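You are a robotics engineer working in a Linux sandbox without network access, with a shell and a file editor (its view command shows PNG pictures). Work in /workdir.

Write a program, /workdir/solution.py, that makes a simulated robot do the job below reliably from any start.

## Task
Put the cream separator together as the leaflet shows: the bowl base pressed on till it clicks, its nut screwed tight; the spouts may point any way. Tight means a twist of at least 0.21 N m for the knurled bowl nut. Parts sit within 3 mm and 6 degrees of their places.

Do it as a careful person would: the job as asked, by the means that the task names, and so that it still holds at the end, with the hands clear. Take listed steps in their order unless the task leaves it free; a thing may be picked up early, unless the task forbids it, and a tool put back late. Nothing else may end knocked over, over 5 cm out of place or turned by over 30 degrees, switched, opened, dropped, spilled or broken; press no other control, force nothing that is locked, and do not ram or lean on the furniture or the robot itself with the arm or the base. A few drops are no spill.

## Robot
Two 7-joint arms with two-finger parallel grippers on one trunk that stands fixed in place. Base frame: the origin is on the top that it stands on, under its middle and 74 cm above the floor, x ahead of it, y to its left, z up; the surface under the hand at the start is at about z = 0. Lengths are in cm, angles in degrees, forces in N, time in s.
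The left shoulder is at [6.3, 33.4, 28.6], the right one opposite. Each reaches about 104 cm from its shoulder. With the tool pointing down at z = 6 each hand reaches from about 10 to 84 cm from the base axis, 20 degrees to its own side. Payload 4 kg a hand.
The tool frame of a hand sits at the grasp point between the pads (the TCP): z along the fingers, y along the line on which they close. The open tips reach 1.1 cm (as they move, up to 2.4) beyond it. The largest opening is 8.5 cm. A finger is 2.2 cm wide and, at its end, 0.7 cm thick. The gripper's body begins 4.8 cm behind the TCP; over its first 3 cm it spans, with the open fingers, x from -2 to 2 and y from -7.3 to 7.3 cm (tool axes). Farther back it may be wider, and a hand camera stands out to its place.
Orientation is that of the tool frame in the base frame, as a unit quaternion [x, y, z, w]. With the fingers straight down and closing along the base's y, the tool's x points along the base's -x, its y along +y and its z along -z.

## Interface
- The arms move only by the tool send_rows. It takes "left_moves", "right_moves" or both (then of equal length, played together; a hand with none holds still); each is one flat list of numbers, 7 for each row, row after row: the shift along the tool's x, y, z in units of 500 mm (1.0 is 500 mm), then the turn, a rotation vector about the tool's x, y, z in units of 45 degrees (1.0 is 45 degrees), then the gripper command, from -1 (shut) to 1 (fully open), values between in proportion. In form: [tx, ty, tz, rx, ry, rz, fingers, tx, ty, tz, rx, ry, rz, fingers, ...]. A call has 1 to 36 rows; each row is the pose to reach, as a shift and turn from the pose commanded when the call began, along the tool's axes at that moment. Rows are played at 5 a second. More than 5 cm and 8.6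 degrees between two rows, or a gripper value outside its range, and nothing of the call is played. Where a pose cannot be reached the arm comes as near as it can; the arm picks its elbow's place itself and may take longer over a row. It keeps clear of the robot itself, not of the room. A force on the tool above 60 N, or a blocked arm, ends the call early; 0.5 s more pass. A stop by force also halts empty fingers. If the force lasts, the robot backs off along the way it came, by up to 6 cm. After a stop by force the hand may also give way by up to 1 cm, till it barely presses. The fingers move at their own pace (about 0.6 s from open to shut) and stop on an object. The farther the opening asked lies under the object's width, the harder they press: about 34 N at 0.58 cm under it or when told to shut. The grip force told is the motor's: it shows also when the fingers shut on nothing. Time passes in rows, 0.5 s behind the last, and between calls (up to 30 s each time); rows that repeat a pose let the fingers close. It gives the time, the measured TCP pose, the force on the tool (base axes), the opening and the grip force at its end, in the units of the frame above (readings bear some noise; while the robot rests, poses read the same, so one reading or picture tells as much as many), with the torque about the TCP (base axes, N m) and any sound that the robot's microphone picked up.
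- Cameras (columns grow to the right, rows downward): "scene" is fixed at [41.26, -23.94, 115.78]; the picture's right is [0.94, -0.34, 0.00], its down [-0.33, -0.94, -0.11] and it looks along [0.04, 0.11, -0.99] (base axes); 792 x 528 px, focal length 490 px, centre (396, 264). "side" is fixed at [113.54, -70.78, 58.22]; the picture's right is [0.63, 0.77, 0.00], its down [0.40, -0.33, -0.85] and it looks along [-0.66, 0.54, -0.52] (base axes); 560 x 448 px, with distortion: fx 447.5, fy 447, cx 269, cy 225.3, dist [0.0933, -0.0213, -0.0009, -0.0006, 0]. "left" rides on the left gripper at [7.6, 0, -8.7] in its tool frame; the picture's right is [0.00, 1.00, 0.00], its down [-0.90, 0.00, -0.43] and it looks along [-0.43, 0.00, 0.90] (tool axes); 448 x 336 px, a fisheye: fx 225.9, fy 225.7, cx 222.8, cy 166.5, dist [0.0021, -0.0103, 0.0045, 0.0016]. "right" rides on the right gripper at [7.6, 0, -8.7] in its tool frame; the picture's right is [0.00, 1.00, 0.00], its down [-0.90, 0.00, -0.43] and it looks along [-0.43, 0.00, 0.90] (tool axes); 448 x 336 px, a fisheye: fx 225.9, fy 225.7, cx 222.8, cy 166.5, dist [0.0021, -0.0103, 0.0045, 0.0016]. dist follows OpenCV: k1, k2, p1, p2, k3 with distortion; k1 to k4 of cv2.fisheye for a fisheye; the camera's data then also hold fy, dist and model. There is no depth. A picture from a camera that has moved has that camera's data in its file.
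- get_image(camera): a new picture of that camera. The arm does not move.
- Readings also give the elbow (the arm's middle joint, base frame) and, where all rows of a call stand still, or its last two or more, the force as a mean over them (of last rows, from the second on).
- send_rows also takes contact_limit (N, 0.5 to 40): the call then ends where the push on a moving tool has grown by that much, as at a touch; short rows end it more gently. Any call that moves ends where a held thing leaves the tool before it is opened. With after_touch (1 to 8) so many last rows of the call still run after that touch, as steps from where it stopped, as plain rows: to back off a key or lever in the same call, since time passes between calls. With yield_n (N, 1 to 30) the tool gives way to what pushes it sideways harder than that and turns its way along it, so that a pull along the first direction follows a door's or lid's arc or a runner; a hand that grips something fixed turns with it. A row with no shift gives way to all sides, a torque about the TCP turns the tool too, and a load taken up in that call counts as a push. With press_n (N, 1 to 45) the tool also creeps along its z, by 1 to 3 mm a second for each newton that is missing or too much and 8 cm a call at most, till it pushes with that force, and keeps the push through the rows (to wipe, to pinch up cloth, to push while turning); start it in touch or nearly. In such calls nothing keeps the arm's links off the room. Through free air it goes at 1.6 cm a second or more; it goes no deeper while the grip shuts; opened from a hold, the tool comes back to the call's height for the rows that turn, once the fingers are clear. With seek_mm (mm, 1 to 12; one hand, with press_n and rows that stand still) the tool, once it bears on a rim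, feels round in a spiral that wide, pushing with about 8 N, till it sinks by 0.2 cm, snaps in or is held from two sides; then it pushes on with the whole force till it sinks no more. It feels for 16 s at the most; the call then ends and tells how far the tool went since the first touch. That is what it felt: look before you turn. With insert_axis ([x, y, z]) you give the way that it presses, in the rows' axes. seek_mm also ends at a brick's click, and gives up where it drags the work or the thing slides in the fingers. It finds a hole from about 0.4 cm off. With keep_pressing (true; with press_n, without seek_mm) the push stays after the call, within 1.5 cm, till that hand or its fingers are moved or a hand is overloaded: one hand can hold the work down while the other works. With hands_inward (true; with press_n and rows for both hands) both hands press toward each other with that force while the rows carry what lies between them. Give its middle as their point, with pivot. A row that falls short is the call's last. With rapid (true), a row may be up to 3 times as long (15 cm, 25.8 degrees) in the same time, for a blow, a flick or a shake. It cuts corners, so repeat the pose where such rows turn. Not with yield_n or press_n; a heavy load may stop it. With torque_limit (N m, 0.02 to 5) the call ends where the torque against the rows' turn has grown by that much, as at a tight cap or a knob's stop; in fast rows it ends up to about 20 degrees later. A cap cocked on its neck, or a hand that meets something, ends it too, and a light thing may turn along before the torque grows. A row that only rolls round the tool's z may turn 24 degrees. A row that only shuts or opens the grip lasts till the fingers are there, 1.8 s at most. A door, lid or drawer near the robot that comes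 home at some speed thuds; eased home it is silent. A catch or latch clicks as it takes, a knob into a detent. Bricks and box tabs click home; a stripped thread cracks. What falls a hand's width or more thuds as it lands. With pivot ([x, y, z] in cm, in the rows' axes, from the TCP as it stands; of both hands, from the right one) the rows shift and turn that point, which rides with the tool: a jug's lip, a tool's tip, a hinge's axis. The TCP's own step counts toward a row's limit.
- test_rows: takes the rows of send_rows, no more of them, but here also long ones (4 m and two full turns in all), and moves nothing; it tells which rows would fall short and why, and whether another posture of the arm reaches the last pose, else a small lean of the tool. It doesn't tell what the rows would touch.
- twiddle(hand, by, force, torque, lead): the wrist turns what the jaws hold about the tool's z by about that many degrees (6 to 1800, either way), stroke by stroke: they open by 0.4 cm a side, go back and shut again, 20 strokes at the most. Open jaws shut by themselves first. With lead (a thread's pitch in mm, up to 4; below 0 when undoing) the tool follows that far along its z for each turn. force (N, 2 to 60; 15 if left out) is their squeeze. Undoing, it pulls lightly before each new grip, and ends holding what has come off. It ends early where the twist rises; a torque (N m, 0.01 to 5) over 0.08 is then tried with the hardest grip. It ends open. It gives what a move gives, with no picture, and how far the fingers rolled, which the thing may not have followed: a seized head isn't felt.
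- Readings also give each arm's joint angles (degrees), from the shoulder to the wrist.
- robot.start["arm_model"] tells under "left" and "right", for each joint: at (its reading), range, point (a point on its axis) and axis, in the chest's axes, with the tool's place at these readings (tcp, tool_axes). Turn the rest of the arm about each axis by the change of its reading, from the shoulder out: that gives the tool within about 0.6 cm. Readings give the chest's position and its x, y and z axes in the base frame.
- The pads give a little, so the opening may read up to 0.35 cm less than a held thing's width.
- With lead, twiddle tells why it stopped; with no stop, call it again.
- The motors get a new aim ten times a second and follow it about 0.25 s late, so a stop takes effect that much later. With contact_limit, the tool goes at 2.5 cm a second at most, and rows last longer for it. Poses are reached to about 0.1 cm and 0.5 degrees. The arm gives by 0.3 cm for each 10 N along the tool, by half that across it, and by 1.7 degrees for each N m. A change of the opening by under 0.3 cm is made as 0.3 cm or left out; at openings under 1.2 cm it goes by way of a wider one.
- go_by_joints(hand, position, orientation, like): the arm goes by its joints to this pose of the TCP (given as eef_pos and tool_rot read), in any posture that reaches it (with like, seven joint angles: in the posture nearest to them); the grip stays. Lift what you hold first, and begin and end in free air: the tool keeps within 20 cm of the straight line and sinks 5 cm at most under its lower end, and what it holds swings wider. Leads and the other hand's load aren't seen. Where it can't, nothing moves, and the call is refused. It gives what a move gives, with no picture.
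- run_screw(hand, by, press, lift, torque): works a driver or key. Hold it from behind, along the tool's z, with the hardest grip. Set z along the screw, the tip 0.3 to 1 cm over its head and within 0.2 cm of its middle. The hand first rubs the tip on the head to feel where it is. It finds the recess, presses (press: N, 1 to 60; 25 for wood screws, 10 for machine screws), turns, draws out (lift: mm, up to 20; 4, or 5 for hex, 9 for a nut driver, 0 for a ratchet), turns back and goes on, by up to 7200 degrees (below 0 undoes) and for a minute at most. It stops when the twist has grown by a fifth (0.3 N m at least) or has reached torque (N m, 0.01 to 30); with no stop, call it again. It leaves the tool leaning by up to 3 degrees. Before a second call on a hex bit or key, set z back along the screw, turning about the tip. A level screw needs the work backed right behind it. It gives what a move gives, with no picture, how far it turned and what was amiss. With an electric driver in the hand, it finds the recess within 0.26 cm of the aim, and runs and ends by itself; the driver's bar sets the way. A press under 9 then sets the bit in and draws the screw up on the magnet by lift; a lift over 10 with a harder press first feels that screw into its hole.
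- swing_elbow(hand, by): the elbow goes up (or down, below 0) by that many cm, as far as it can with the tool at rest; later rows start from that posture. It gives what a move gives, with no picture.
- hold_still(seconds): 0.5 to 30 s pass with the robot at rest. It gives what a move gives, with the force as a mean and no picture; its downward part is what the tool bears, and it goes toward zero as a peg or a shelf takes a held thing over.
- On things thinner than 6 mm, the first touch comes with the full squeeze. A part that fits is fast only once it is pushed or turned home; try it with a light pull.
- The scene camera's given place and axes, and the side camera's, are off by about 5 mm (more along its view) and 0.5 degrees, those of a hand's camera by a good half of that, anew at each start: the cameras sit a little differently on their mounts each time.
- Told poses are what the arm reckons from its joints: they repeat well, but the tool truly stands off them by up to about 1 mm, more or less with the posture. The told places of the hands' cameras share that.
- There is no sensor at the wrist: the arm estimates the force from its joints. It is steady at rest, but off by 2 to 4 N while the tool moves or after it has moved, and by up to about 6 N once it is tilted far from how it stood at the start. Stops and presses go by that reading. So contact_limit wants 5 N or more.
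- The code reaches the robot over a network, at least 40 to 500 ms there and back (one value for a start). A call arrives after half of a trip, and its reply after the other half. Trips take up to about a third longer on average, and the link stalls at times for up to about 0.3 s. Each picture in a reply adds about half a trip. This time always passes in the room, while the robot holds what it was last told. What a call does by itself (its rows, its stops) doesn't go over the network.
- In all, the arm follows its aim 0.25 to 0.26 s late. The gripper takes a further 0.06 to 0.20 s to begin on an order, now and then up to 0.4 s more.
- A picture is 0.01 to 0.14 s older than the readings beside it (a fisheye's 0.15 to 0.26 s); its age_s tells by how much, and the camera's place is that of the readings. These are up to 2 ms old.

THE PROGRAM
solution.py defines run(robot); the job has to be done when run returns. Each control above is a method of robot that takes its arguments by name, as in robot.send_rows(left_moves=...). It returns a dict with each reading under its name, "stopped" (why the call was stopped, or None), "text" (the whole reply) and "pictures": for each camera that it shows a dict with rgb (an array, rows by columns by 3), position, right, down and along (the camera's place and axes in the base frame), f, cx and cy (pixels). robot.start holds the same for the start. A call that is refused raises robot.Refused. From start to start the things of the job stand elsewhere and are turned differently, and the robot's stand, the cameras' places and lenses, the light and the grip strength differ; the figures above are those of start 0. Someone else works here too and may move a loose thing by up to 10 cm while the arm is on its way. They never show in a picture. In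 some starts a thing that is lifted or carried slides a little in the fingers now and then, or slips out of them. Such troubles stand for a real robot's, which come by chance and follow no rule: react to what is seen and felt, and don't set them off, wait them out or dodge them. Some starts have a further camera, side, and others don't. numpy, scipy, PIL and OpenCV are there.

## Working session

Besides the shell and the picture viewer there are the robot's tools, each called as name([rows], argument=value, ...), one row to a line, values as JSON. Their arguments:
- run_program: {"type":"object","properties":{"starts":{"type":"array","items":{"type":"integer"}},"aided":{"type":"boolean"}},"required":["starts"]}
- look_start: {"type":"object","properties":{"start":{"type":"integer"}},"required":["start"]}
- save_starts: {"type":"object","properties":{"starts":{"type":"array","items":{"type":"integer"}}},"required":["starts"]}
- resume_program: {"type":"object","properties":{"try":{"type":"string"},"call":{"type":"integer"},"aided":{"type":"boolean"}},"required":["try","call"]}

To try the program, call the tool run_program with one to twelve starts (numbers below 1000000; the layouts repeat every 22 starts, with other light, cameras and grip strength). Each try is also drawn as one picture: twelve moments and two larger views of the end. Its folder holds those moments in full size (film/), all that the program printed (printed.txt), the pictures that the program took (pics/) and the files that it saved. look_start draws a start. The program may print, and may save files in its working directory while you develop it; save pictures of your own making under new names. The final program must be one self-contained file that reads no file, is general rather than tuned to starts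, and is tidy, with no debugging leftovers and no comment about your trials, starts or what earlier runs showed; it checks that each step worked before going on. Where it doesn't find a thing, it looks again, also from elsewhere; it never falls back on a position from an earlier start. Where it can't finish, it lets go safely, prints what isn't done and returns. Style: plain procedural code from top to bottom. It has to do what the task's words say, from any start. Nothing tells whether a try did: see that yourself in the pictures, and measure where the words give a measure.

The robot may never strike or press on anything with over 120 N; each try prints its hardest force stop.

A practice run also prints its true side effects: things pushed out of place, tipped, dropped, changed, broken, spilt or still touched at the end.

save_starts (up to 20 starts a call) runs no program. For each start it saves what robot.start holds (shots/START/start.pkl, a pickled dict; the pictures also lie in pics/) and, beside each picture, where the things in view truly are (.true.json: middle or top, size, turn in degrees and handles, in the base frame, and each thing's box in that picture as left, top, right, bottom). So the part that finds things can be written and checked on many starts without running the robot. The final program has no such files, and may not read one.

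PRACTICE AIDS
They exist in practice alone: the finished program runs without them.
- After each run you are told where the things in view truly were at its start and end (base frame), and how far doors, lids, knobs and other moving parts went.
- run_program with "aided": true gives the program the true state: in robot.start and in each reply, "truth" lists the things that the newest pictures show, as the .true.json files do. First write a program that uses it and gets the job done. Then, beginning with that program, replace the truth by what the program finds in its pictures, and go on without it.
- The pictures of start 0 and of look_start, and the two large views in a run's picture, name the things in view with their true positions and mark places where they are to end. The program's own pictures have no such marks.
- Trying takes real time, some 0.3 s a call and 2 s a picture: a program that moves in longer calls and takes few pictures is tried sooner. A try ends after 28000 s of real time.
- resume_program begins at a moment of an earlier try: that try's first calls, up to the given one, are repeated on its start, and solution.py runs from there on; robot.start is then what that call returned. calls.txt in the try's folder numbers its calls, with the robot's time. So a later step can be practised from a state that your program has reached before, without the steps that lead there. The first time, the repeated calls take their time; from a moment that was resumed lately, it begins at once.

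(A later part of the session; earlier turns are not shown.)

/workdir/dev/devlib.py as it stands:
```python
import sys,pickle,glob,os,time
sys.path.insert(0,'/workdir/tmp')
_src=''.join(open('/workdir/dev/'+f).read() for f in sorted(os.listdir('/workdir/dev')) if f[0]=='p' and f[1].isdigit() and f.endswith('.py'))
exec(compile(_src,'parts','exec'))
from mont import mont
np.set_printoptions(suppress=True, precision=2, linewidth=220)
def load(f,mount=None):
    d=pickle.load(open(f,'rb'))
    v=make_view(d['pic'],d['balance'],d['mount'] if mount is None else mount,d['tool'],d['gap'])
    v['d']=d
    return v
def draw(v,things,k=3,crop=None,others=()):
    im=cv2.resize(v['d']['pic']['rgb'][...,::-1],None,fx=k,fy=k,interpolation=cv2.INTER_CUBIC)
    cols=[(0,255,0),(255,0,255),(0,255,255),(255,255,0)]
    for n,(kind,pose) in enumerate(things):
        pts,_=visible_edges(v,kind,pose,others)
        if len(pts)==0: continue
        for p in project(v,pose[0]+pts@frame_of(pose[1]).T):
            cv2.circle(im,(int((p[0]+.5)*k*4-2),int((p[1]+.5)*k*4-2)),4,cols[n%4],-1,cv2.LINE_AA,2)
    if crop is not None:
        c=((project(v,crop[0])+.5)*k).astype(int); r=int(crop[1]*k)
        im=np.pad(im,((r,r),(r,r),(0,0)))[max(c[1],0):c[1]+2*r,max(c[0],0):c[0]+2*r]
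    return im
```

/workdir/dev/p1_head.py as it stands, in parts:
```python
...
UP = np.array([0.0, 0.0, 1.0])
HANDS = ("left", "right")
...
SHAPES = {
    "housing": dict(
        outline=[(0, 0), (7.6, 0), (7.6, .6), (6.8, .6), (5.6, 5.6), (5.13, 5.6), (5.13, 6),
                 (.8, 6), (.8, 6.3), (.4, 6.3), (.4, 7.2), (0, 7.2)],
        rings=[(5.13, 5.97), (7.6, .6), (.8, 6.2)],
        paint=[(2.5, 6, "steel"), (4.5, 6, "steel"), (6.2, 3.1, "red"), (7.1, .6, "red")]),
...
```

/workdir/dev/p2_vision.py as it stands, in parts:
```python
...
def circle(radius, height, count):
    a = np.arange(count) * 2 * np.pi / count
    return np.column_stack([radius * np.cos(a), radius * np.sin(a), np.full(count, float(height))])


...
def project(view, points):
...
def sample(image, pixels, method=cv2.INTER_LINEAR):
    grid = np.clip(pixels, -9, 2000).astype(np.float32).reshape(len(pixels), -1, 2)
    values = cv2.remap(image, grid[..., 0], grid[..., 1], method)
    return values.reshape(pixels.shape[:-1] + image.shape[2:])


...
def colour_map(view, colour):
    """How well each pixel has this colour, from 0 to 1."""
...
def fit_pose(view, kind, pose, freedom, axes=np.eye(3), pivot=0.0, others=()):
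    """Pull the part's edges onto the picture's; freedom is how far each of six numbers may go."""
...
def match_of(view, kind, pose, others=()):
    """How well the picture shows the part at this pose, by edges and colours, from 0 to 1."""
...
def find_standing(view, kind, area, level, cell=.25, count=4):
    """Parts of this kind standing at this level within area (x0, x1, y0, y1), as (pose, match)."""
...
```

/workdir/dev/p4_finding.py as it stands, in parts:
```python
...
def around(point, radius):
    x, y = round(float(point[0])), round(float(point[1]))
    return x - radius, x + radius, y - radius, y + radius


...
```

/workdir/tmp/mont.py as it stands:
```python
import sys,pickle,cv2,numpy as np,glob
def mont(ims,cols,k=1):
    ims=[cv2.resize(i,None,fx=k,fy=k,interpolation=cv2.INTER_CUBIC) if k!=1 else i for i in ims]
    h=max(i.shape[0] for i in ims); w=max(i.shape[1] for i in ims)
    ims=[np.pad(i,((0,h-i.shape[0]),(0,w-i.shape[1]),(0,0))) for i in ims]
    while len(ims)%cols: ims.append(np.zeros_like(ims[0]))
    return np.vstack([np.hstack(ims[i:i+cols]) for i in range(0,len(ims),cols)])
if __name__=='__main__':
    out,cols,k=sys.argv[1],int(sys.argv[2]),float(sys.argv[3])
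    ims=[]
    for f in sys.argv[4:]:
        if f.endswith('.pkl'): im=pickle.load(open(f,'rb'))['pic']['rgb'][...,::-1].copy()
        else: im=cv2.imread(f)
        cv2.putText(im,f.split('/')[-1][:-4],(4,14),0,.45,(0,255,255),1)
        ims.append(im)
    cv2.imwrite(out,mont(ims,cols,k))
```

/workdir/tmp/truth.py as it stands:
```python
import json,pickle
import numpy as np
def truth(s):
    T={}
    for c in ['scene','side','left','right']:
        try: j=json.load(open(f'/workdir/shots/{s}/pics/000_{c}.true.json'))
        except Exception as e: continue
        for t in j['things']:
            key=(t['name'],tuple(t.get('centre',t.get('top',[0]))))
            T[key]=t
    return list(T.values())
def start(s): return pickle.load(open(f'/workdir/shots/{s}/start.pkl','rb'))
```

```bash
cd /workdir; awk '/checkpoint 26/,/checkpoint 3[0-1]/' runs/012_start4/printed.txt | cut -c1-330 | head -60; tail -12 runs/012_start4/printed.txt | cut -c1-300; sed -n 280,290p runs/012_start4/calls.txt | cut -c1-600
```

```text
== checkpoint 267 ['hood']
  #268 t=448.5 r [58.84 -6.18 11.97 27.41  0.03  0.11] F [0.0, 0.1, -0.8] T [-0.1, -0.01, 0.07] gap 4.33 0.0 
  #270 t=450.3 r [58.95 -6.28  4.35 27.41  0.03  0.11] F [-1.1, -1.1, -1.4] T [0.05, -0.19, 0.04] gap 4.33 0.1 
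  #272 t=451.6 r [58.96 -6.29  4.4  27.41  0.14  0.08] F [-1.1, -1.2, -1.5] T [0.07, -0.18, 0.04] gap 4.33 0.0 
  #273 t=453.4 r [58.91 -6.23  2.62 27.29  0.03  0.11] F [-0.5, -1.2, 0.0] T [0.06, -0.21, 0.15] gap 4.33 0.1 
  #275 t=455.1 r [58.93 -6.22  2.67 27.29  0.14  0.08] F [-0.7, -1.2, 0.3] T [0.07, -0.21, 0.15] gap 2.6 43.4 
   truth in tool milk float [-5.97 -0.06  1.46] tilt 0 [53.6, -8.9, 1.2]
gripped nut [58.92 -6.28  0.  ] [58.94 -6.3   0.  ] 0.8777248393211619
  #277 t=457.1 r [58.93 -6.28  5.17 27.29  0.03  0.11] F [-1.4, 0.7, -1.1] T [-0.15, -0.26, -0.03] gap 2.6 43.8 
  #278 t=460.3 r [ 43.1  -13.41  20.81  28.24   0.19  -0.17] F [0.0, 0.1, -2.2] T [-0.04, -0.03, -0.01] gap 2.6 43.9 
   truth in tool necked disc [-0.02 -0.03  7.81] tilt 1 [43.1, -13.4, 13.0]
hold nut (array([-0.03,  0.08,  2.67]), array([ 0., -0., -1.])) (array([-0.12,  0.11,  2.74]), array([ 0.05,  0.  , -1.  ])) 0.7647228537368672
  #280 t=461.9 r [ 43.13 -13.39  20.09  28.24   0.08  -0.14] F [0.7, 0.4, -1.1] T [-0.16, 0.04, -0.02] gap 2.6 44.0 
  #281 t=463.0 r [ 43.14 -13.42  19.42  28.24   0.08  -0.14] F [1.6, 1.7, -1.0] T [-0.2, 0.04, 0.08] gap 2.6 44.2 
  #282 t=464.7 r [ 43.14 -13.42  19.42  28.24   0.08  -0.14] F [0.9, 1.6, 1.3] T [-0.24, 0.07, 0.09] gap 2.6 44.2 ['stopped in row 5 (right hand): touch']
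down nut (array([ 43.16, -13.51,  16.75]), array([-0.,  0.,  1.])) seat 15.5
   truth in tool necked disc [-0.04 -0.05  6.42] tilt 1 [43.1, -13.4, 13.0]
hold nut (array([-0.03,  0.08,  2.67]), array([ 0., -0., -1.])) (array([0.09, 0.11, 2.55]), array([ 0.02, -0.  , -1.  ])) 0.789679260496201
  #284 t=532.0 r [  43.21  -13.47   19.08 -192.06   -0.65    0.74] F [-1.3, 1.5, 0.6] T [-0.28, -0.28, 0.18] gap 3.88 0.0 ['fingers rolled: 940.0', 'strokes: 6']
   truth in tool necked disc [0.29 0.1  6.08] tilt 1 [43.0, -13.4, 13.0]
  #286 t=533.7 r [  43.21  -13.47   19.08 -192.06   -0.65    0.74] F [-1.3, 1.3, 0.7] T [-0.24, -0.28, 0.18] gap 4.28 0.0 
  #287 t=534.8 r [  43.17  -13.5    20.19 -192.06   -0.65    0.74] F [0.2, 0.1, -1.5] T [-0.08, -0.12, -0.04] gap 4.28 0.0 
placed nut [ 0.04 -0.02 16.2 ] [-0.01  0.01  1.  ] 0.42235969897145503
== checkpoint 288 ['nut']
  #289 t=540.2 r [ 40.27   0.96  19.12 -37.09  -0.18   0.18] F [-0.8, 0.5, -1.3] T [-0.13, -0.38, 0.03] gap 2.0 0.0 
  #290 t=543.8 r [38.76  8.68 13.65 46.52  0.26  0.01] F [0.1, -0.4, 0.0] T [-0.09, -0.09, 0.08] gap 2.0 0.1 
  #292 t=545.6 r [38.9   8.65 10.67 46.52  0.26  0.01] F [0.9, 0.4, -0.3] T [-0.26, 0.09, 0.01] gap 2.0 0.0 
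  #294 t=547.0 r [38.9   8.65 10.67 46.52  0.26  0.01] F [0.9, 0.4, -0.3] T [-0.25, 0.1, 0.01] gap 2.0 0.0 
  #295 t=549.1 r [38.84  8.62  7.84 46.52  0.15  0.06] F [-0.2, 1.9, -0.1] T [-0.39, -0.02, 0.23] gap 2.0 0.1 
  #297 t=551.0 r [38.85  8.63  7.87 46.52  0.26  0.01] F [-0.3, 2.0, 0.0] T [-0.35, -0.07, 0.25] gap 0.53 41.6 
   truth in tool skim milk spout [-0.02  8.48  4.17] tilt 0 [45.0, 2.8, 3.7]
gripped skim spout [42.78  4.9   0.  ] [42.82  4.87  0.  ] 0.7782911006184255
  #299 t=553.0 r [38.91  8.62 10.33 46.52  0.35  0.23] F [0.7, 0.4, -2.3] T [0.02, -0.03, -0.05] gap 0.53 41.0 
  #300 t=556.5 r [43.21 -8.07 26.1  -1.6   0.23  0.  ] F [-0.8, 1.4, -3.8] T [-0.22, -0.14, 0.01] gap 0.53 41.3 
   truth in tool skim milk spout [-0.09  8.44  4.2 ] tilt 0 [42.9, -16.5, 21.9]
hold skim spout (array([-0.04,  5.47,  7.87]), array([ 0., -0., -1.])) (array([0.09, 5.32, 7.83]), array([ 0.  ,  0.01, -1.  ])) 0.7423691515295966
  #302 t=558.3 r [43.31 -8.01 25.41 -1.49  0.23  0.12] F [-0.6, 0.3, 0.2] T [0.01, -0.12, 0.03] gap 0.53 42.1 
  #303 t=563.0 r [43.27 -8.05 16.11 -1.49  0.23  0.  ] F [2.9, 1.5, -1.7] T [-0.2, 0.22, 0.17] gap 0.53 42.2 
  #304 t=565.6 r [43.32 -8.03 15.02 -1.49  0.23  0.  ] F [-0.4, 1.7, -1.0] T [-0.28, -0.02, 0.11] gap 0.53 42.2 
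  #305 t=566.7 r [43.34 -8.08 14.26 -1.49  0.23  0.12] F [-0.1, 0.8, -0.5] T [-0.17, -0.08, 0.17] gap 0.53 41.9 
  #306 t=569.0 r [43.31 -8.05 13.78 -1.72  0.24 -0.45] F [-0.7, 1.5, 0.8] T [-0.27, -0.03, 0.21] gap 0.53 41.6 ['stopped in row 8 (right hand): touch']
  #307 t=570.7 r [43.32 -8.04 13.76 -1.72  0.24 -0.45] F [-1.3, 2.3, 0.9] T [-0.25, -0.08, 0.17] gap 0.53 41.8 ['stopped in row 5 (right hand): touch']
down skim spout (array([ 43.15, -13.57,   5.94]), array([0.  , 0.01, 1.  ])) seat 5.6
   truth in tool necked disc [-0.16  5.36  0.8 ] tilt 1 [43.0, -13.4, 13.0]
hold skim spout (array([-0.04,  5.47,  7.87]), array([ 0., -0., -1.])) (array([0.07, 5.36, 7.87]), array([-0.,  0., -1.])) 0.7440854401070747
  #309 t=572.9 r [43.35 -7.77 13.87 -1.6   0.35 -0.22] F [0.3, 7.1, 1.3] T [-0.49, -0.06, 0.07] gap 1.93 0.0 
  #310 t=574.9 r [43.33 -8.06 20.21 -1.83  0.23  0.  ] F [0.2, 0.3, -1.9] T [-0.22, -0.02, 0.02] gap 2.0 0.0 
placed skim spout [0.05 0.04 5.71] [-0. -0.  1.] 0.7796804022366525
== checkpoint 311 ['skim spout']
  #347 t=626.8 r [ 45.72 -18.2   20.33  28.6    0.11   0.44] F [0.4, -0.7, 5.3] T [0.06, 0.17, 0.22] gap 0.45 40.6 
  #348 t=628.0 r [ 45.75 -18.22  20.27  28.71   0.17   0.67] F [-0.6, -1.4, 9.2] T [0.24, 0.25, 0.27] gap 0.45 40.7 
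down float chamber (array([ 43.17, -13.57,  16.7 ]), array([ 0.  , -0.01,  1.  ])) seat 16.7
   truth in tool float chamber [ 0.03 -5.34  1.83] tilt 2 [43.2, -13.5, 18.5]
hold float chamber (array([-0.04, -5.28,  3.63]), array([-0.,  0., -1.])) (array([-0.05, -5.32,  3.5 ]), array([ 0.01,  0.02, -1.  ])) 0.813843213027177
  #350 t=630.5 r [ 45.74 -18.23  20.3   28.71   0.17   0.67] F [1.3, -0.9, 1.7] T [0.03, 0.12, 0.2] gap 2.0 0.0 
  #351 t=631.8 r [ 45.66 -18.15  23.56  28.24   0.06   0.22] F [-0.3, 1.9, -0.8] T [-0.35, -0.11, -0.01] gap 2.0 0.0 
placed float chamber [-0.   -0.04 16.77] [0.01 0.   1.  ] 0.8473870880014001
== checkpoint 352 ['float chamber']
  #353 t=635.4 r [53.6  -9.   11.98 42.45  0.07 -0.15] F [-0.5, 0.9, 0.2] T [-0.15, -0.31, 0.13] gap 3.0 0.0 
  #355 t=638.8 r [53.69 -9.13  5.46 12.29 -0.11  0.01] F [2.4, -1.4, -1.0] T [0.13, 0.26, 0.22] gap 3.0 0.0 
no hold
280 461.9 s send_rows
281 463.0 s send_rows
282 464.7 s send_rows
283 464.9 s get_image
284 532.0 s twiddle
285 532.2 s get_image
286 533.7 s send_rows
287 534.8 s send_rows
288 535.0 s get_image
289 540.2 s send_rows
290 543.8 s send_rows
```

View /workdir/start0/pics/000_side.png

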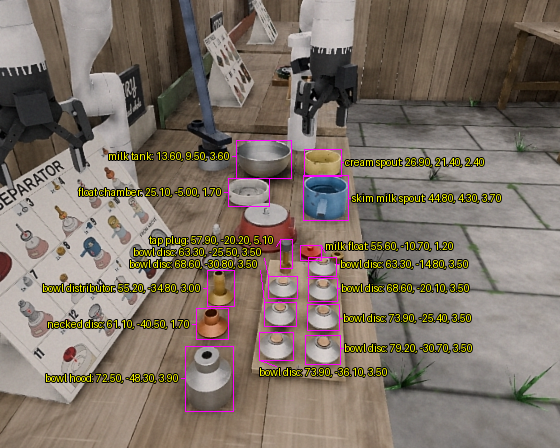

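```bash
cd /workdir; R=runs/012_start4; python3 tmp/mont.py tmp/m.png 3 1.4 $R/v279* $R/v283* $R/v285* $R/v288* $R/v354* $R/v356*
```

```text
(no output)
```

View /workdir/tmp/m.png

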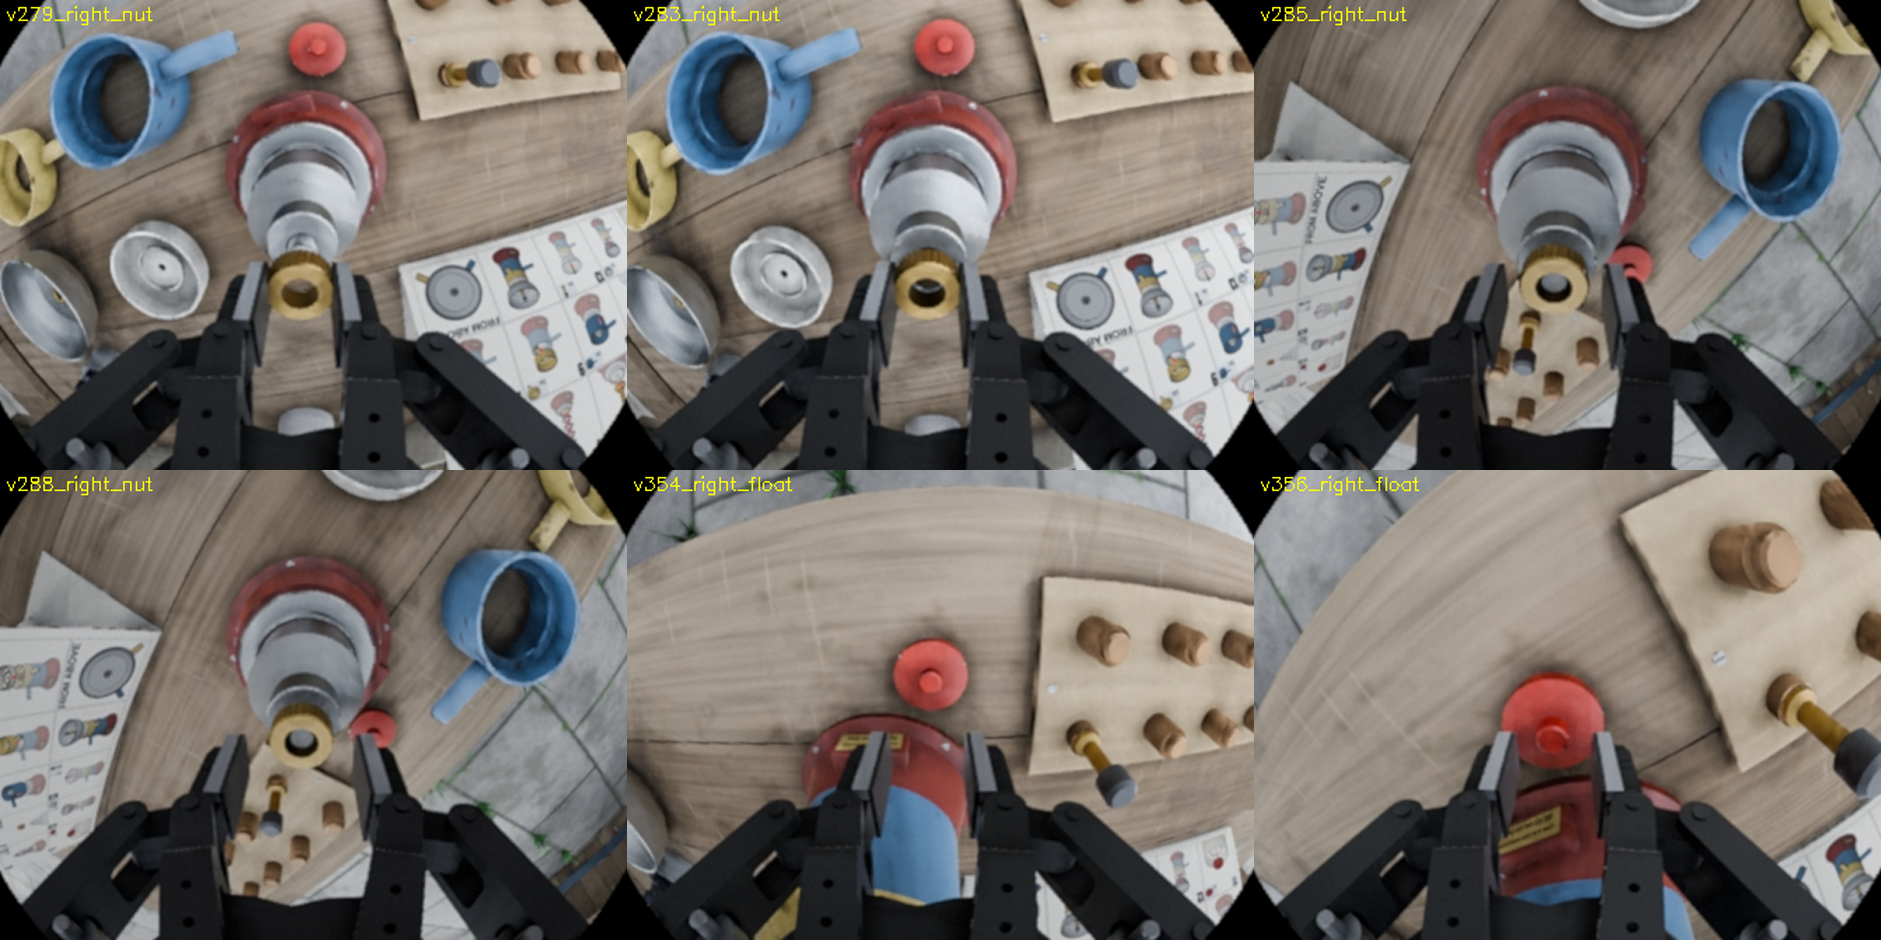

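```bash
cd /workdir; cat > tmp/t.py <<'E'
exec(open('/workdir/dev/devlib.py').read())
R='runs/012_start4/'
for f in ('v354_right_float.pkl','v356_right_float.pkl'):
    v=load(R+f)
    fl=[t for t in v['d']['loose'] if t['kind']=='float'][0]
    print(fl, find_standing(v,'float',around(fl['pose'][0],12),0,.2,6))
    p=fit_pose(v,'float',fl['pose'],(1,1,0,0,0,0)); print(p, match_of(v,'float',p))
    for r,z,c in SHAPES['float']['paint']:
        px=project(v,p[0]+circle(r,z,8)); print(r,z,sample(v['chroma'],px).round(2).tolist(), sample(colour_map(v,c),px))
    cv2.imwrite('tmp/c.png',draw(v,[('float',p)],5,(p[0]+UP,70)))
from truth import *
s=start(0)
for h in HANDS:
    m=s['arm_model'][h]
    for k in m: print(h,k,np.array(m[k]).round(2).tolist())
E
python3 tmp/t.py; grep -l test_rows runs/*/calls.txt; grep -h -i "fall\|posture" runs/00*/printed.txt | head -5 | cut -c1-600
```

```text
{'kind': 'float', 'pose': (array([53.6, -9. ,  0. ]), array([0., 0., 1.])), 'match': 0.6849401662358316} [((array([53.71, -9.05,  0.  ]), array([0., 0., 1.])), 0.8334455044419361), ((array([ 48.1 , -11.13,   0.  ]), array([0., 0., 1.])), 0.47608793524150483), ((array([ 47.42, -13.39,   0.  ]), array([0., 0., 1.])), 0.34922375201091144), ((array([ 49.22, -13.24,   0.  ]), array([0., 0., 1.])), 0.3325413320436918), ((array([43.58, -7.47,  0.  ]), array([0., 0., 1.])), 0.3176264048535776), ((array([42.2 , -6.86,  0.  ]), array([0., 0., 1.])), 0.27152521781358235)]
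(array([53.71, -9.05,  0.  ]), array([0., 0., 1.])) 0.8333661938810034
0.3 2.3 [[0.8299999833106995, 0.10000000149011612], [0.8500000238418579, 0.10000000149011612], [0.8999999761581421, 0.10999999940395355], [0.9100000262260437, 0.12999999523162842], [0.8899999856948853, 0.11999999731779099], [0.8399999737739563, 0.10999999940395355], [0.8399999737739563, 0.09000000357627869], [0.8299999833106995, 0.10000000149011612]] [0.98 0.98 0.98 0.99 0.98 0.98 0.97 0.98]
1.2 1.3 [[0.7300000190734863, 0.05000000074505806], [0.800000011920929, 0.05999999865889549], [0.8600000143051147, 0.10000000149011612], [0.9399999976158142, 0.09000000357627869], [0.9900000095367432, 0.10000000149011612], [0.8199999928474426, 0.03999999910593033], [0.7200000286102295, 0.029999999329447746], [0.6899999976158142, 0.029999999329447746]] [0.94 0.94 0.97 0.92 0.93 0.85 0.9  0.91]
2 1.2 [[0.5799999833106995, 0.05000000074505806], [0.6800000071525574, 0.07999999821186066], [0.7400000095367432, 0.10000000149011612], [0.8399999737739563, 0.05999999865889549], [0.9100000262260437, 0.07999999821186066], [0.9100000262260437, 0.09000000357627869], [0.5600000023841858, 0.029999999329447746], [0.5099999904632568, 0.019999999552965164]] [0.99 0.99 0.99 0.89 0.91 0.94 0.97 0.97]
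{'kind': 'float', 'pose': (array([53.71, -9.05,  0.  ]), array([0., 0., 1.])), 'match': 0.8334455044419361} [((array([54.32, -8.99,  0.  ]), array([0., 0., 1.])), 0.3823241280208722), ((array([ 47.51, -11.3 ,   0.  ]), array([0., 0., 1.])), 0.32277711726486386), ((array([ 51.53, -11.08,   0.  ]), array([0., 0., 1.])), 0.28623455391588), ((array([43. , -9.8,  0. ]), array([0., 0., 1.])), 0.0), ((array([ 44.4, -12. ,   0. ]), array([0., 0., 1.])), 0.0), ((array([ 46.13, -11.03,   0.  ]), array([0., 0., 1.])), 0.0)]
(array([53.66, -9.06,  0.  ]), array([0., 0., 1.])) 0.7793581648787438
0.3 2.3 [[1.309999942779541, 0.33000001311302185], [1.2699999809265137, 0.18000000715255737], [1.2699999809265137, 0.1899999976158142], [1.309999942779541, 0.1899999976158142], [1.340000033378601, 0.25], [1.399999976158142, 0.4099999964237213], [1.3600000143051147, 0.27000001072883606], [1.3200000524520874, 0.27000001072883606]] [1.   0.96 0.97 0.96 0.99 1.   1.   1.  ]
1.2 1.3 [[0.8799999952316284, 0.09000000357627869], [0.9399999976158142, 0.10000000149011612], [0.8899999856948853, 0.07000000029802322], [0.8799999952316284, 0.05000000074505806], [1.149999976158142, 0.1899999976158142], [1.090000033378601, 0.10000000149011612], [0.8899999856948853, 0.05999999865889549], [0.8399999737739563, 0.05000000074505806]] [0.95 0.94 0.9  0.83 0.99 0.88 0.87 0.89]
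2 1.2 [[0.75, 0.07000000029802322], [0.8700000047683716, 0.10999999940395355], [0.7900000214576721, 0.07000000029802322], [0.5400000214576721, -0.019999999552965164], [0.9599999785423279, 0.17000000178813934], [1.0099999904632568, 0.11999999731779099], [0.3799999952316284, -0.019999999552965164], [0.6499999761581421, 0.03999999910593033]] [0.97 0.98 0.96 0.8  1.   0.96 0.91 0.96]
left at [40.11, 47.72, 0.83, 37.11, -0.63, 95.18, 140.41]
left range [[-175.0, 175.0], [-126.0, 126.0], [-175.0, 175.0], [2.0, 145.0], [-175.0, 175.0], [-117.0, 117.0], [-175.0, 175.0]]
left point [[6.0, 33.0, -12.83], [6.35, 33.41, 0.0], [18.66, 23.87, 14.16], [30.16, 13.35, 28.3], [45.75, -0.37, 30.17], [53.87, -7.11, 31.13], [53.85, -7.13, 14.38]]
left axis [[0.0, 0.0, -1.0], [0.64, 0.76, 0.0], [0.57, -0.48, 0.67], [0.64, 0.77, 0.01], [0.77, -0.63, 0.09], [0.64, 0.77, -0.0], [-0.0, -0.0, -1.0]]Traceback (most recent call last):
  File "/workdir/tmp/t.py", line 15, in <module>
    for k in m: print(h,k,np.array(m[k]).round(2).tolist())
                          ~~~~~~~~~~~~~~~~~~~~^^^
numpy._core._exceptions._UFuncOutputCastingError: Cannot cast ufunc 'multiply' output from dtype('float64') to dtype('bool') with casting rule 'same_kind'
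```

View /workdir/tmp/c.png

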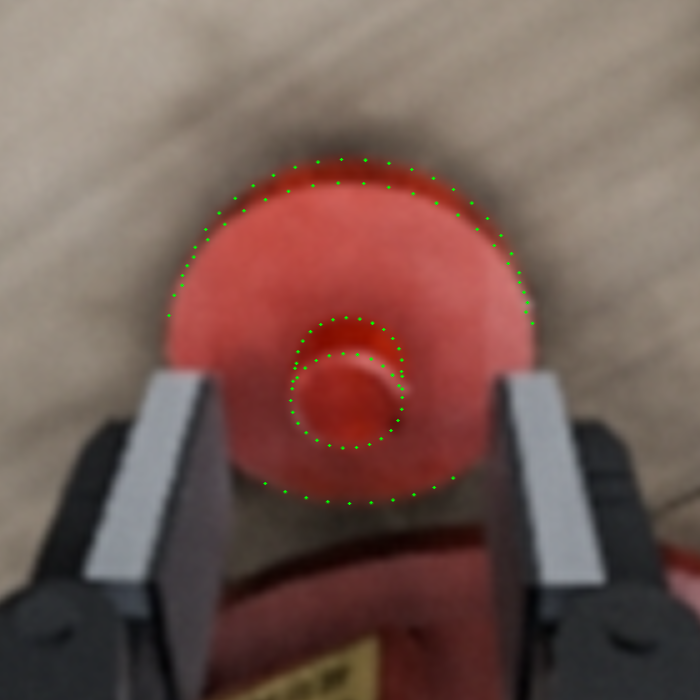

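```bash
cd /workdir; cat > tmp/t.py <<'E'
exec(open('/workdir/dev/devlib.py').read())
from truth import *
s=start(0)
for h in HANDS:
    m=s['arm_model'][h]
    for k in m: print(h,k,m[k])
print(s.keys())
E
python3 tmp/t.py; grep -n "joint\|other arm\|short" runs/012_start0/printed.txt runs/012_start2/printed.txt | cut -c1-420 | head; grep -n -B3 -A1 "left the tool" runs/0*/printed.txt | cut -c1-200 | grep -v truth | head -60
```

```text
left at [40.11, 47.72, 0.83, 37.11, -0.63, 95.18, 140.41]
left range [[-175.0, 175.0], [-126.0, 126.0], [-175.0, 175.0], [2.0, 145.0], [-175.0, 175.0], [-117.0, 117.0], [-175.0, 175.0]]
left point [[6.0, 33.0, -12.83], [6.35, 33.41, 0.0], [18.66, 23.87, 14.16], [30.16, 13.35, 28.3], [45.75, -0.37, 30.17], [53.87, -7.11, 31.13], [53.85, -7.13, 14.38]]
left axis [[0.0, 0.0, -1.0], [0.6442, 0.7648, 0.0], [0.5659, -0.4767, 0.6727], [0.6367, 0.771, 0.0107], [0.7673, -0.6349, 0.0901], [0.6375, 0.7704, -0.0003], [-0.0003, -0.0001, -1.0]]
left slides [False, False, False, False, False, False, False]
left tcp [53.84, -7.13, 0.18]
left tool_axes [[-1.0, 0.0003, 0.0003], [0.0003, 1.0, -0.0001], [-0.0003, -0.0001, -1.0]]
right at [-9.54, 25.97, 34.61, 76.58, -14.57, 81.75, -136.46]
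right range [[-175.0, 175.0], [-126.0, 126.0], [-175.0, 175.0], [2.0, 145.0], [-175.0, 175.0], [-117.0, 117.0], [-175.0, 175.0]]
right point [[6.0, -33.0, -12.83], [5.91, -33.53, 0.0], [14.89, -35.69, 18.92], [24.38, -36.75, 37.67], [39.77, -50.48, 34.55], [47.39, -57.68, 33.05], [47.42, -57.68, 16.31]]
right axis [[0.0, 0.0, 1.0], [0.1657, 0.9862, 0.0], [-0.4319, 0.0726, -0.899], [0.64, 0.727, -0.2487], [-0.7184, 0.681, 0.142], [0.688, 0.7257, 0.0004], [-0.0014, 0.0008, 1.0]]
right slides [False, False, False, False, False, False, False]
right tcp [47.44, -57.69, 2.1]
right tool_axes [[-1.0, -0.0013, -0.0014], [-0.0013, 1.0, -0.0008], [0.0014, -0.0008, -1.0]]
dict_keys(['stopped', 'text', 'time_s', 'left_eef_pos', 'left_tool_rot', 'left_force', 'left_wrist_torque', 'left_finger_gap', 'left_gripper_force', 'left_joint angles', 'left_elbow', 'right_eef_pos', 'right_tool_rot', 'right_force', 'right_wrist_torque', 'right_finger_gap', 'right_gripper_force', 'right_joint angles', 'right_elbow', 'chest position', 'chest axes', 'pictures', 'arm_model'])
runs/012_start2/printed.txt:45:  #39 t=101.2 l [ 21.54 -21.85  18.82 -13.33  -0.27   0.31] F [-0.4, 1.8, -0.9] T [-0.19, -0.11, 0.01] gap 2.83 0.1 ['left hand out of reach, approached as far as the arm can: row 23 (row 23: the arm would meet the other arm; short by 3.4 cm and 2.0 degrees)']
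runs/012_start2/printed.txt:46:  #41 t=102.5 l [ 21.57 -21.86  18.83 -13.21  -0.24   0.09] F [-1.1, 1.9, -1.4] T [-0.26, -0.22, 0.03] gap 2.83 0.0 ['left hand out of reach, approached as far as the arm can: row 1 (row 1: the arm would meet the other arm; short by 1.7 cm and 1.0 degrees)']
runs/012_start2/printed.txt:47:  #43 t=103.7 l [ 21.57 -21.85  18.82 -13.21  -0.24   0.09] F [-1.1, 1.9, -1.4] T [-0.25, -0.2, 0.02] gap 2.83 0.1 ['left hand out of reach, approached as far as the arm can: row 1 (row 1: the arm would meet the other arm; short by 1.7 cm and 1.0 degrees)']
runs/012_start2/printed.txt:208:  #187 t=313.9 r [ 41.39 -60.51  18.07 -35.89  -0.    -0.36] F [0.8, 0.2, -1.9] T [-0.1, 0.08, 0.1] gap 6.83 0.0 ['right hand out of reach, approached as far as the arm can: row 10 (row 10: joint 1 at its end (1 is at the shoulder); short by 0.6 cm and 1.0 degrees)']
runs/012_start2/printed.txt:209:  #189 t=315.1 r [ 41.43 -60.53  17.1  -34.8   -0.04  -0.25] F [1.6, -1.1, -0.5] T [0.01, 0.21, -0.18] gap 6.83 0.1 ['right hand out of reach, approached as far as the arm can: row 1 (row 1: joint 1 at its end (1 is at the shoulder); short by 0.8 cm and 1.0 degrees)']
runs/012_start2/printed.txt:210:  #191 t=316.2 r [ 41.56 -60.55  16.74 -34.33   0.35  -0.73] F [1.0, 0.2, -0.1] T [-0.08, 0.0, 0.11] gap 6.83 0.0 ['right hand out of reach, approached as far as the arm can: row 1 (row 1: joint 1 at its end (1 is at the shoulder); short by 1.3 cm and 1.0 degrees)']
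runs/012_start2/printed.txt:211:  #192 t=319.7 r [ 41.68 -60.42  11.69 -33.82   1.07  -0.75] F [1.1, -0.1, -0.7] T [-0.16, -0.02, 0.03] gap 6.83 0.0 ['right hand out of reach, approached as far as the arm can: row 12 (row 12: joint 1 at its end (1 is at the shoulder); short by 0.6 cm and 0.0 degrees)']
runs/012_start2/printed.txt:212:  #193 t=327.7 r [ 41.93 -60.28   6.93 -33.24   0.99  -0.9 ] F [3.7, 1.6, -0.7] T [-0.36, 0.48, -0.12] gap 6.83 0.1 ['right hand out of reach, approached as far as the arm can: row 34 (row 34: joint 1 at its end (1 is at the shoulder); short by 0.3 cm and 1.0 degrees)']
runs/009_start3/printed.txt-48-  #45 t=108.7 r [32.26  5.54  7.92 56.05  0.05  0.1 ] F [0.6, 0.9, 0.7] T [-0.23, -0.18, -0.04] gap 1.4 33.9 
runs/009_start3/printed.txt-49-gripped base [32.29  5.52  0.  ] [32.26  5.53  0.  ] 0.9381439915498081
runs/009_start3/printed.txt-50-  #47 t=110.5 r [32.3   5.5  10.43 56.05 -0.    0.  ] F [0.3, 0.0, -4.1] T [0.08, 0.04, -0.09] gap 1.4 33.3 
runs/009_start3/printed.txt:51:  #48 t=112.5 r [34.46  9.14 19.91 56.05 -0.05  0.15] F [-0.9, -1.9, 0.4] T [0.25, -0.17, -0.04] gap 0.0 24.5 ['heard: thud', 'stopped in row 6 (right hand): the held th
runs/009_start3/printed.txt-52-hold base (array([-0.01,  0.02,  7.92]), array([ 0., -0., -1.])) (array([ 0.33, -0.02,  7.24]), array([-0.13, -0.  , -0.99])) 0.15960203106527238
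--
runs/009_start3/printed.txt-67-  #64 t=137.5 r [37.15 -4.58  5.74 43.43 -0.3  -0.13] F [-1.4, -0.1, 0.1] T [-0.04, -0.11, 0.15] gap 3.48 0.1 
runs/009_start3/printed.txt-68-  #66 t=139.3 r [37.17 -4.58  5.79 43.43 -0.3  -0.13] F [-0.7, -0.5, 0.1] T [0.02, -0.05, 0.14] gap 1.92 33.7 
runs/009_start3/printed.txt-69-gripped distributor [37.12 -4.56  0.  ] [37.17 -4.59  0.  ] 0.7634568422348972
runs/009_start3/printed.txt:70:  #68 t=141.4 r [37.15 -4.49  8.37 43.43 -0.19 -0.17] F [0.5, -0.1, 2.7] T [-0.04, 0.17, -0.05] gap 0.0 23.9 ['stopped in row 4 (right hand): the held thing left the too
runs/009_start3/printed.txt:71:  #69 t=142.5 r [37.19 -4.55 13.19 43.43 -0.19 -0.17] F [2.0, -1.3, -0.1] T [0.23, 0.28, -0.02] gap 0.0 27.6 ['stopped in row 2 (right hand): the held thing left the too
runs/009_start3/printed.txt-72-hold distributor (array([ 0.02, -0.  ,  5.79]), array([-0.01,  0.  , -1.  ])) (array([ 0.14, -0.02,  5.5 ]), array([ 0.01,  0.  , -1.  ])) 0.07604346846862985
--
runs/010_start3/printed.txt-6-  #45 t=81.6 r [32.27  5.52  7.89 56.21 -0.1   0.05] F [0.6, -0.2, 0.6] T [0.01, -0.13, -0.03] gap 1.4 33.7 
runs/010_start3/printed.txt-7-gripped base [32.31  5.51  0.  ] [32.3   5.52  0.  ] 0.9374723860082076
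runs/010_start3/printed.txt-8-  #47 t=83.4 r [32.32  5.55 10.41 56.21 -0.1   0.05] F [1.1, 0.0, -4.5] T [-0.02, 0.11, -0.11] gap 1.4 34.2 
runs/010_start3/printed.txt:9:  #48 t=85.2 r [34.42  9.09 19.84 56.21 -0.2   0.11] F [0.9, 0.3, 0.4] T [-0.16, 0.02, 0.08] gap 0.0 24.1 ['stopped in row 6 (right hand): the held thing left the tool; t
runs/010_start3/printed.txt-10-LOST base (array([34.43,  9.08, 11.95]), array([0., 0., 1.]))
--
runs/010_start3/printed.txt-181-  #230 t=349.1 r [ 33.7  -12.8    4.49  37.2   -0.25  -0.04] F [-1.3, 0.3, 1.2] T [-0.06, -0.29, 0.02] gap 2.68 33.6 
runs/010_start3/printed.txt-182-gripped necked disc [ 33.69 -12.67   0.  ] [ 33.8  -12.77   0.  ] 0.7824231956153219
runs/010_start3/printed.txt-183-  #232 t=350.9 r [ 33.74 -12.79   6.96  37.3   -0.25  -0.04] F [0.4, -1.3, -0.9] T [0.14, -0.04, -0.02] gap 2.68 34.1 
runs/010_start3/printed.txt:184:  #233 t=352.9 r [34.6  -9.11 22.14 39.15 -0.4  -0.1 ] F [-0.7, -0.3, 0.3] T [-0.07, -0.18, -0.07] gap 0.0 26.6 ['heard: thud', 'stopped in row 7 (right hand): the held
runs/010_start3/printed.txt-185-LOST necked disc (array([34.7 , -9.09, 17.65]), array([0., 0., 1.]))
--
runs/012_start0/printed.txt-74-gripped distributor [ 55.34 -34.78   0.  ] [ 55.31 -34.76   0.  ] 0.6963221683395794
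runs/012_start0/printed.txt-75-  #68 t=130.9 r [ 55.37 -34.73   8.33  -1.37   0.23  -0.11] F [1.2, 0.5, -2.4] T [0.08, 0.32, -0.09] gap 1.97 33.7 
runs/012_start0/printed.txt:76:  #69 t=132.3 r [ 55.34 -34.8   21.01  -1.37   0.35  -0.11] F [-1.3, 0.4, -1.9] T [0.15, -0.02, -0.12] gap 0.0 26.3 ['stopped in row 4 (right hand): the held thing left 
runs/012_start0/printed.txt-77-LOST distributor (array([ 55.31, -34.82,  15.23]), array([-0.,  0.,  1.]))
```

```bash
cd /workdir; cat > tmp/t.py <<'E'
exec(open('/workdir/dev/devlib.py').read())
from truth import *
S={'left':np.array([6.3,33.4]),'right':np.array([6.3,-33.4])}
for s in range(22):
    T=truth(s)
    out=[]
    for t in T:
        c=np.array(t.get('centre',t.get('top')))[:2]
        out.append((t['name'],c))
    st=start(s)
    sh={h:np.array(st['arm_model'][h]['point'][1])[:2]+np.array(st['chest position'])[:2] for h in HANDS}
    hood=[c for n,c in out if n=='bowl hood']; tank=[c for n,c in out if n=='milk tank']; fl=[c for n,c in out if n=='milk float']; cr=[c for n,c in out if n=='cream spout']; di=[c for n,c in out if n=='bowl distributor']
    print(s,'hood',hood,'tank',tank,'float',fl,'cream',cr,'chest',st['chest position'], 'side' in st['pictures'])
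E
python3 tmp/t.py | sed 's/array//g'
```

```text
0 hood [([ 72.5, -48.3])] tank [([13.6,  9.5])] float [([ 55.6, -10.7])] cream [([26.9, 21.4])] chest [-0.01, 0.01, 28.57] True
1 hood [([ 28.7, -35.3])] tank [([29.2, 46.1])] float [([51.2,  4. ])] cream [([51.5, 47. ])] chest [0.01, 0.02, 28.58] True
2 hood [([ 32.7, -65.9])] tank [([23., 12.])] float [([ 45.4, -32.4])] cream [([45.4,  7.6])] chest [-0.01, 0.02, 28.59] True
3 hood [([ 32.1, -25.7])] tank [([26.7, 55.2])] float [([50.8, 13.4])] cream [([46.4, 56.4])] chest [0.01, 0.0, 28.59] True
4 hood [([ 76.9, -46.5])] tank [([13.2, 10.4])] float [([53.6, -8.9])] cream [([30.8, 16.5])] chest [-0.01, -0.01, 28.57] True
5 hood [([ 35.4, -74.5])] tank [([31.1,  4.3])] float [([ 52.1, -35.2])] cream [([55.3,  3.8])] chest [0.01, 0.0, 28.57] True
6 hood [([ 29.3, -67.9])] tank [([30.7, 12. ])] float [([ 47.1, -30.6])] cream [([47.9, 11. ])] chest [0.01, -0.02, 28.58] True
7 hood [([ 37.3, -73.6])] tank [([34.9,  8. ])] float [([ 52.3, -36.2])] cream [([53.4,  7.5])] chest [0.01, 0.0, 28.6] True
8 hood [([ 34.8, -72.6])] tank [([30.1,  8.2])] float [([ 51.7, -37. ])] cream [([50.6,  9. ])] chest [0.01, -0.01, 28.58] True
9 hood [([ 70.1, -48.6])] tank [([15.3,  7.4])] float [([53.6, -8.8])] cream [([31.4, 18.9])] chest [0.0, 0.0, 28.59] True
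10 hood [([ 31.8, -70.9])] tank [([24.4, 13. ])] float [([ 46.2, -31. ])] cream [([48.3, 12.5])] chest [-0.03, -0.01, 28.57] True
11 hood [([ 28.3, -75.8])] tank [([18.3,  6.4])] float [([ 41.8, -37. ])] cream [([38.7,  4.9])] chest [0.01, -0.0, 28.58] True
12 hood [([ 67. , -43.7])] tank [([10.2, 13.5])] float [([51.1, -5.8])] cream [([22.7, 25.5])] chest [0.01, -0.0, 28.57] True
13 hood [([ 36.7, -76.5])] tank [([27.1,  3.7])] float [([ 50.8, -36.7])] cream [([50.6,  6.3])] chest [0.01, -0.03, 28.58] True
14 hood [([ 31.6, -72.6])] tank [([25.4,  5.7])] float [([ 52.8, -33.6])] cream [([46.1,  7.2])] chest [0.01, 0.01, 28.57] True
15 hood [([ 32.1, -13.2])] tank [([34.1, 69.4])] float [([55.3, 23.1])] cream [([54.1, 63.4])] chest [-0.02, 0.0, 28.59] True
16 hood [([ 37.1, -73.9])] tank [([26.1,  5.5])] float [([ 55.5, -35.4])] cream [([44.5,  8.8])] chest [0.01, 0.0, 28.58] True
17 hood [([ 31.5, -74.8])] tank [([25. ,  6.3])] float [([ 50.3, -37.5])] cream [([49.1,  8.5])] chest [-0.01, 0.01, 28.59] True
18 hood [([ 32.3, -76. ])] tank [([30.9,  6.3])] float [([ 52.2, -35.9])] cream [([50.2,  7.2])] chest [-0.01, 0.01, 28.59] True
19 hood [([ 69.2, -46.9])] tank [([13.4,  9.4])] float [([54.2, -8.5])] cream [([27.7, 19.7])] chest [-0.01, -0.01, 28.58] True
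20 hood [([ 30.2, -73.4])] tank [([28.7,  6.3])] float [([ 51.6, -33.8])] cream [([51.1,  7.4])] chest [-0.0, -0.01, 28.57] True
21 hood [([ 31.4, -12.9])] tank [([28.3, 65.5])] float [([51.7, 25.1])] cream [([53.4, 65.5])] chest [0.01, -0.03, 28.57] True
```

```bash
cd /workdir; python3 tmp/mont.py tmp/m.png 3 0.8 shots/0/pics/000_scene.png shots/1/pics/000_scene.png shots/2/pics/000_scene.png shots/11/pics/000_scene.png shots/12/pics/000_scene.png shots/15/pics/000_scene.png; python3 - <<'E'
import json
j=json.load(open('/workdir/shots/2/pics/000_scene.true.json')); print({k:v for k,v in j.items() if k!='things'})
for t in j['things']: print(t)
E
```

```text
{'time_s': 0.0}
{'name': 'bowl distributor', 'centre': [30.4, -44.7, 3.0], 'size': [5.2, 4.9, 6.0], 'yaw': 89.0, 'tilt': 0, 'foot_top_z': [0.0, 6.0], 'box': [301, 187, 332, 222]}
{'name': 'bowl disc', 'centre': [49.3, -62.7, 3.5], 'size': [5.6, 5.6, 1.9], 'yaw': 90.0, 'tilt': 0, 'foot_top_z': [2.6, 4.5], 'box': [176, 294, 213, 329]}
{'name': 'bowl disc', 'centre': [49.3, -55.2, 3.5], 'size': [5.6, 5.6, 1.9], 'yaw': 90.0, 'tilt': 0, 'foot_top_z': [2.6, 4.5], 'box': [225, 294, 261, 330]}
{'name': 'bowl disc', 'centre': [49.3, -47.7, 3.5], 'size': [5.6, 5.6, 1.9], 'yaw': 90.0, 'tilt': 0, 'foot_top_z': [2.6, 4.5], 'box': [273, 295, 309, 330]}
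{'name': 'bowl disc', 'centre': [49.3, -40.2, 3.5], 'size': [5.6, 5.6, 1.9], 'yaw': 90.0, 'tilt': 0, 'foot_top_z': [2.6, 4.5], 'box': [321, 295, 357, 330]}
{'name': 'bowl disc', 'centre': [41.7, -62.7, 3.5], 'size': [5.6, 5.6, 1.9], 'yaw': 90.0, 'tilt': 0, 'foot_top_z': [2.6, 4.5], 'box': [181, 249, 217, 283]}
{'name': 'bowl disc', 'centre': [41.7, -55.2, 3.5], 'size': [5.6, 5.6, 1.9], 'yaw': 90.0, 'tilt': 0, 'foot_top_z': [2.6, 4.5], 'box': [229, 249, 264, 283]}
{'name': 'bowl disc', 'centre': [41.7, -47.7, 3.5], 'size': [5.6, 5.6, 1.9], 'yaw': 90.0, 'tilt': 0, 'foot_top_z': [2.6, 4.5], 'box': [276, 249, 311, 283]}
{'name': 'necked disc', 'centre': [29.0, -57.0, 1.7], 'size': [5.6, 5.6, 3.4], 'yaw': 95.0, 'tilt': 0, 'foot_top_z': [0.0, 3.4], 'box': [227, 184, 261, 215]}
{'name': 'bowl hood', 'centre': [32.7, -65.9, 3.9], 'size': [6.8, 6.6, 7.8], 'yaw': 93.0, 'tilt': 0, 'foot_top_z': [0.0, 7.8], 'box': [161, 191, 210, 239]}
{'name': 'skim milk spout', 'centre': [49.6, -13.6, 3.7], 'size': [17.5, 11.0, 7.4], 'yaw': -103.0, 'tilt': 0, 'foot_top_z': [0.0, 7.4], 'box': [455, 276, 573, 359]}
{'name': 'cream spout', 'centre': [45.4, 7.6, 2.4], 'size': [17.5, 11.0, 4.8], 'yaw': -94.0, 'tilt': 0, 'foot_top_z': [0.0, 4.8], 'box': [585, 280, 687, 329]}
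{'name': 'float chamber', 'centre': [26.3, -12.0, 1.7], 'size': [11.2, 11.0, 3.4], 'yaw': 106.0, 'tilt': 0, 'foot_top_z': [0.0, 3.4], 'box': [478, 148, 548, 216]}
{'name': 'milk float', 'centre': [45.4, -32.4, 1.2], 'size': [4.8, 4.8, 2.3], 'yaw': 90.0, 'tilt': 0, 'foot_top_z': [0.0, 2.3], 'box': [374, 277, 404, 308]}
{'name': 'milk tank', 'centre': [23.0, 12.0, 3.6], 'size': [16.5, 16.5, 7.1], 'yaw': 83.0, 'tilt': 0, 'foot_top_z': [0.0, 7.1], 'box': [609, 106, 713, 199]}
{'name': 'tap plug', 'centre': [41.7, -40.2, 5.1], 'size': [2.2, 2.2, 7.3], 'yaw': 90.0, 'tilt': 0, 'foot_top_z': [1.4, 8.7], 'box': [331, 248, 347, 273]}
```

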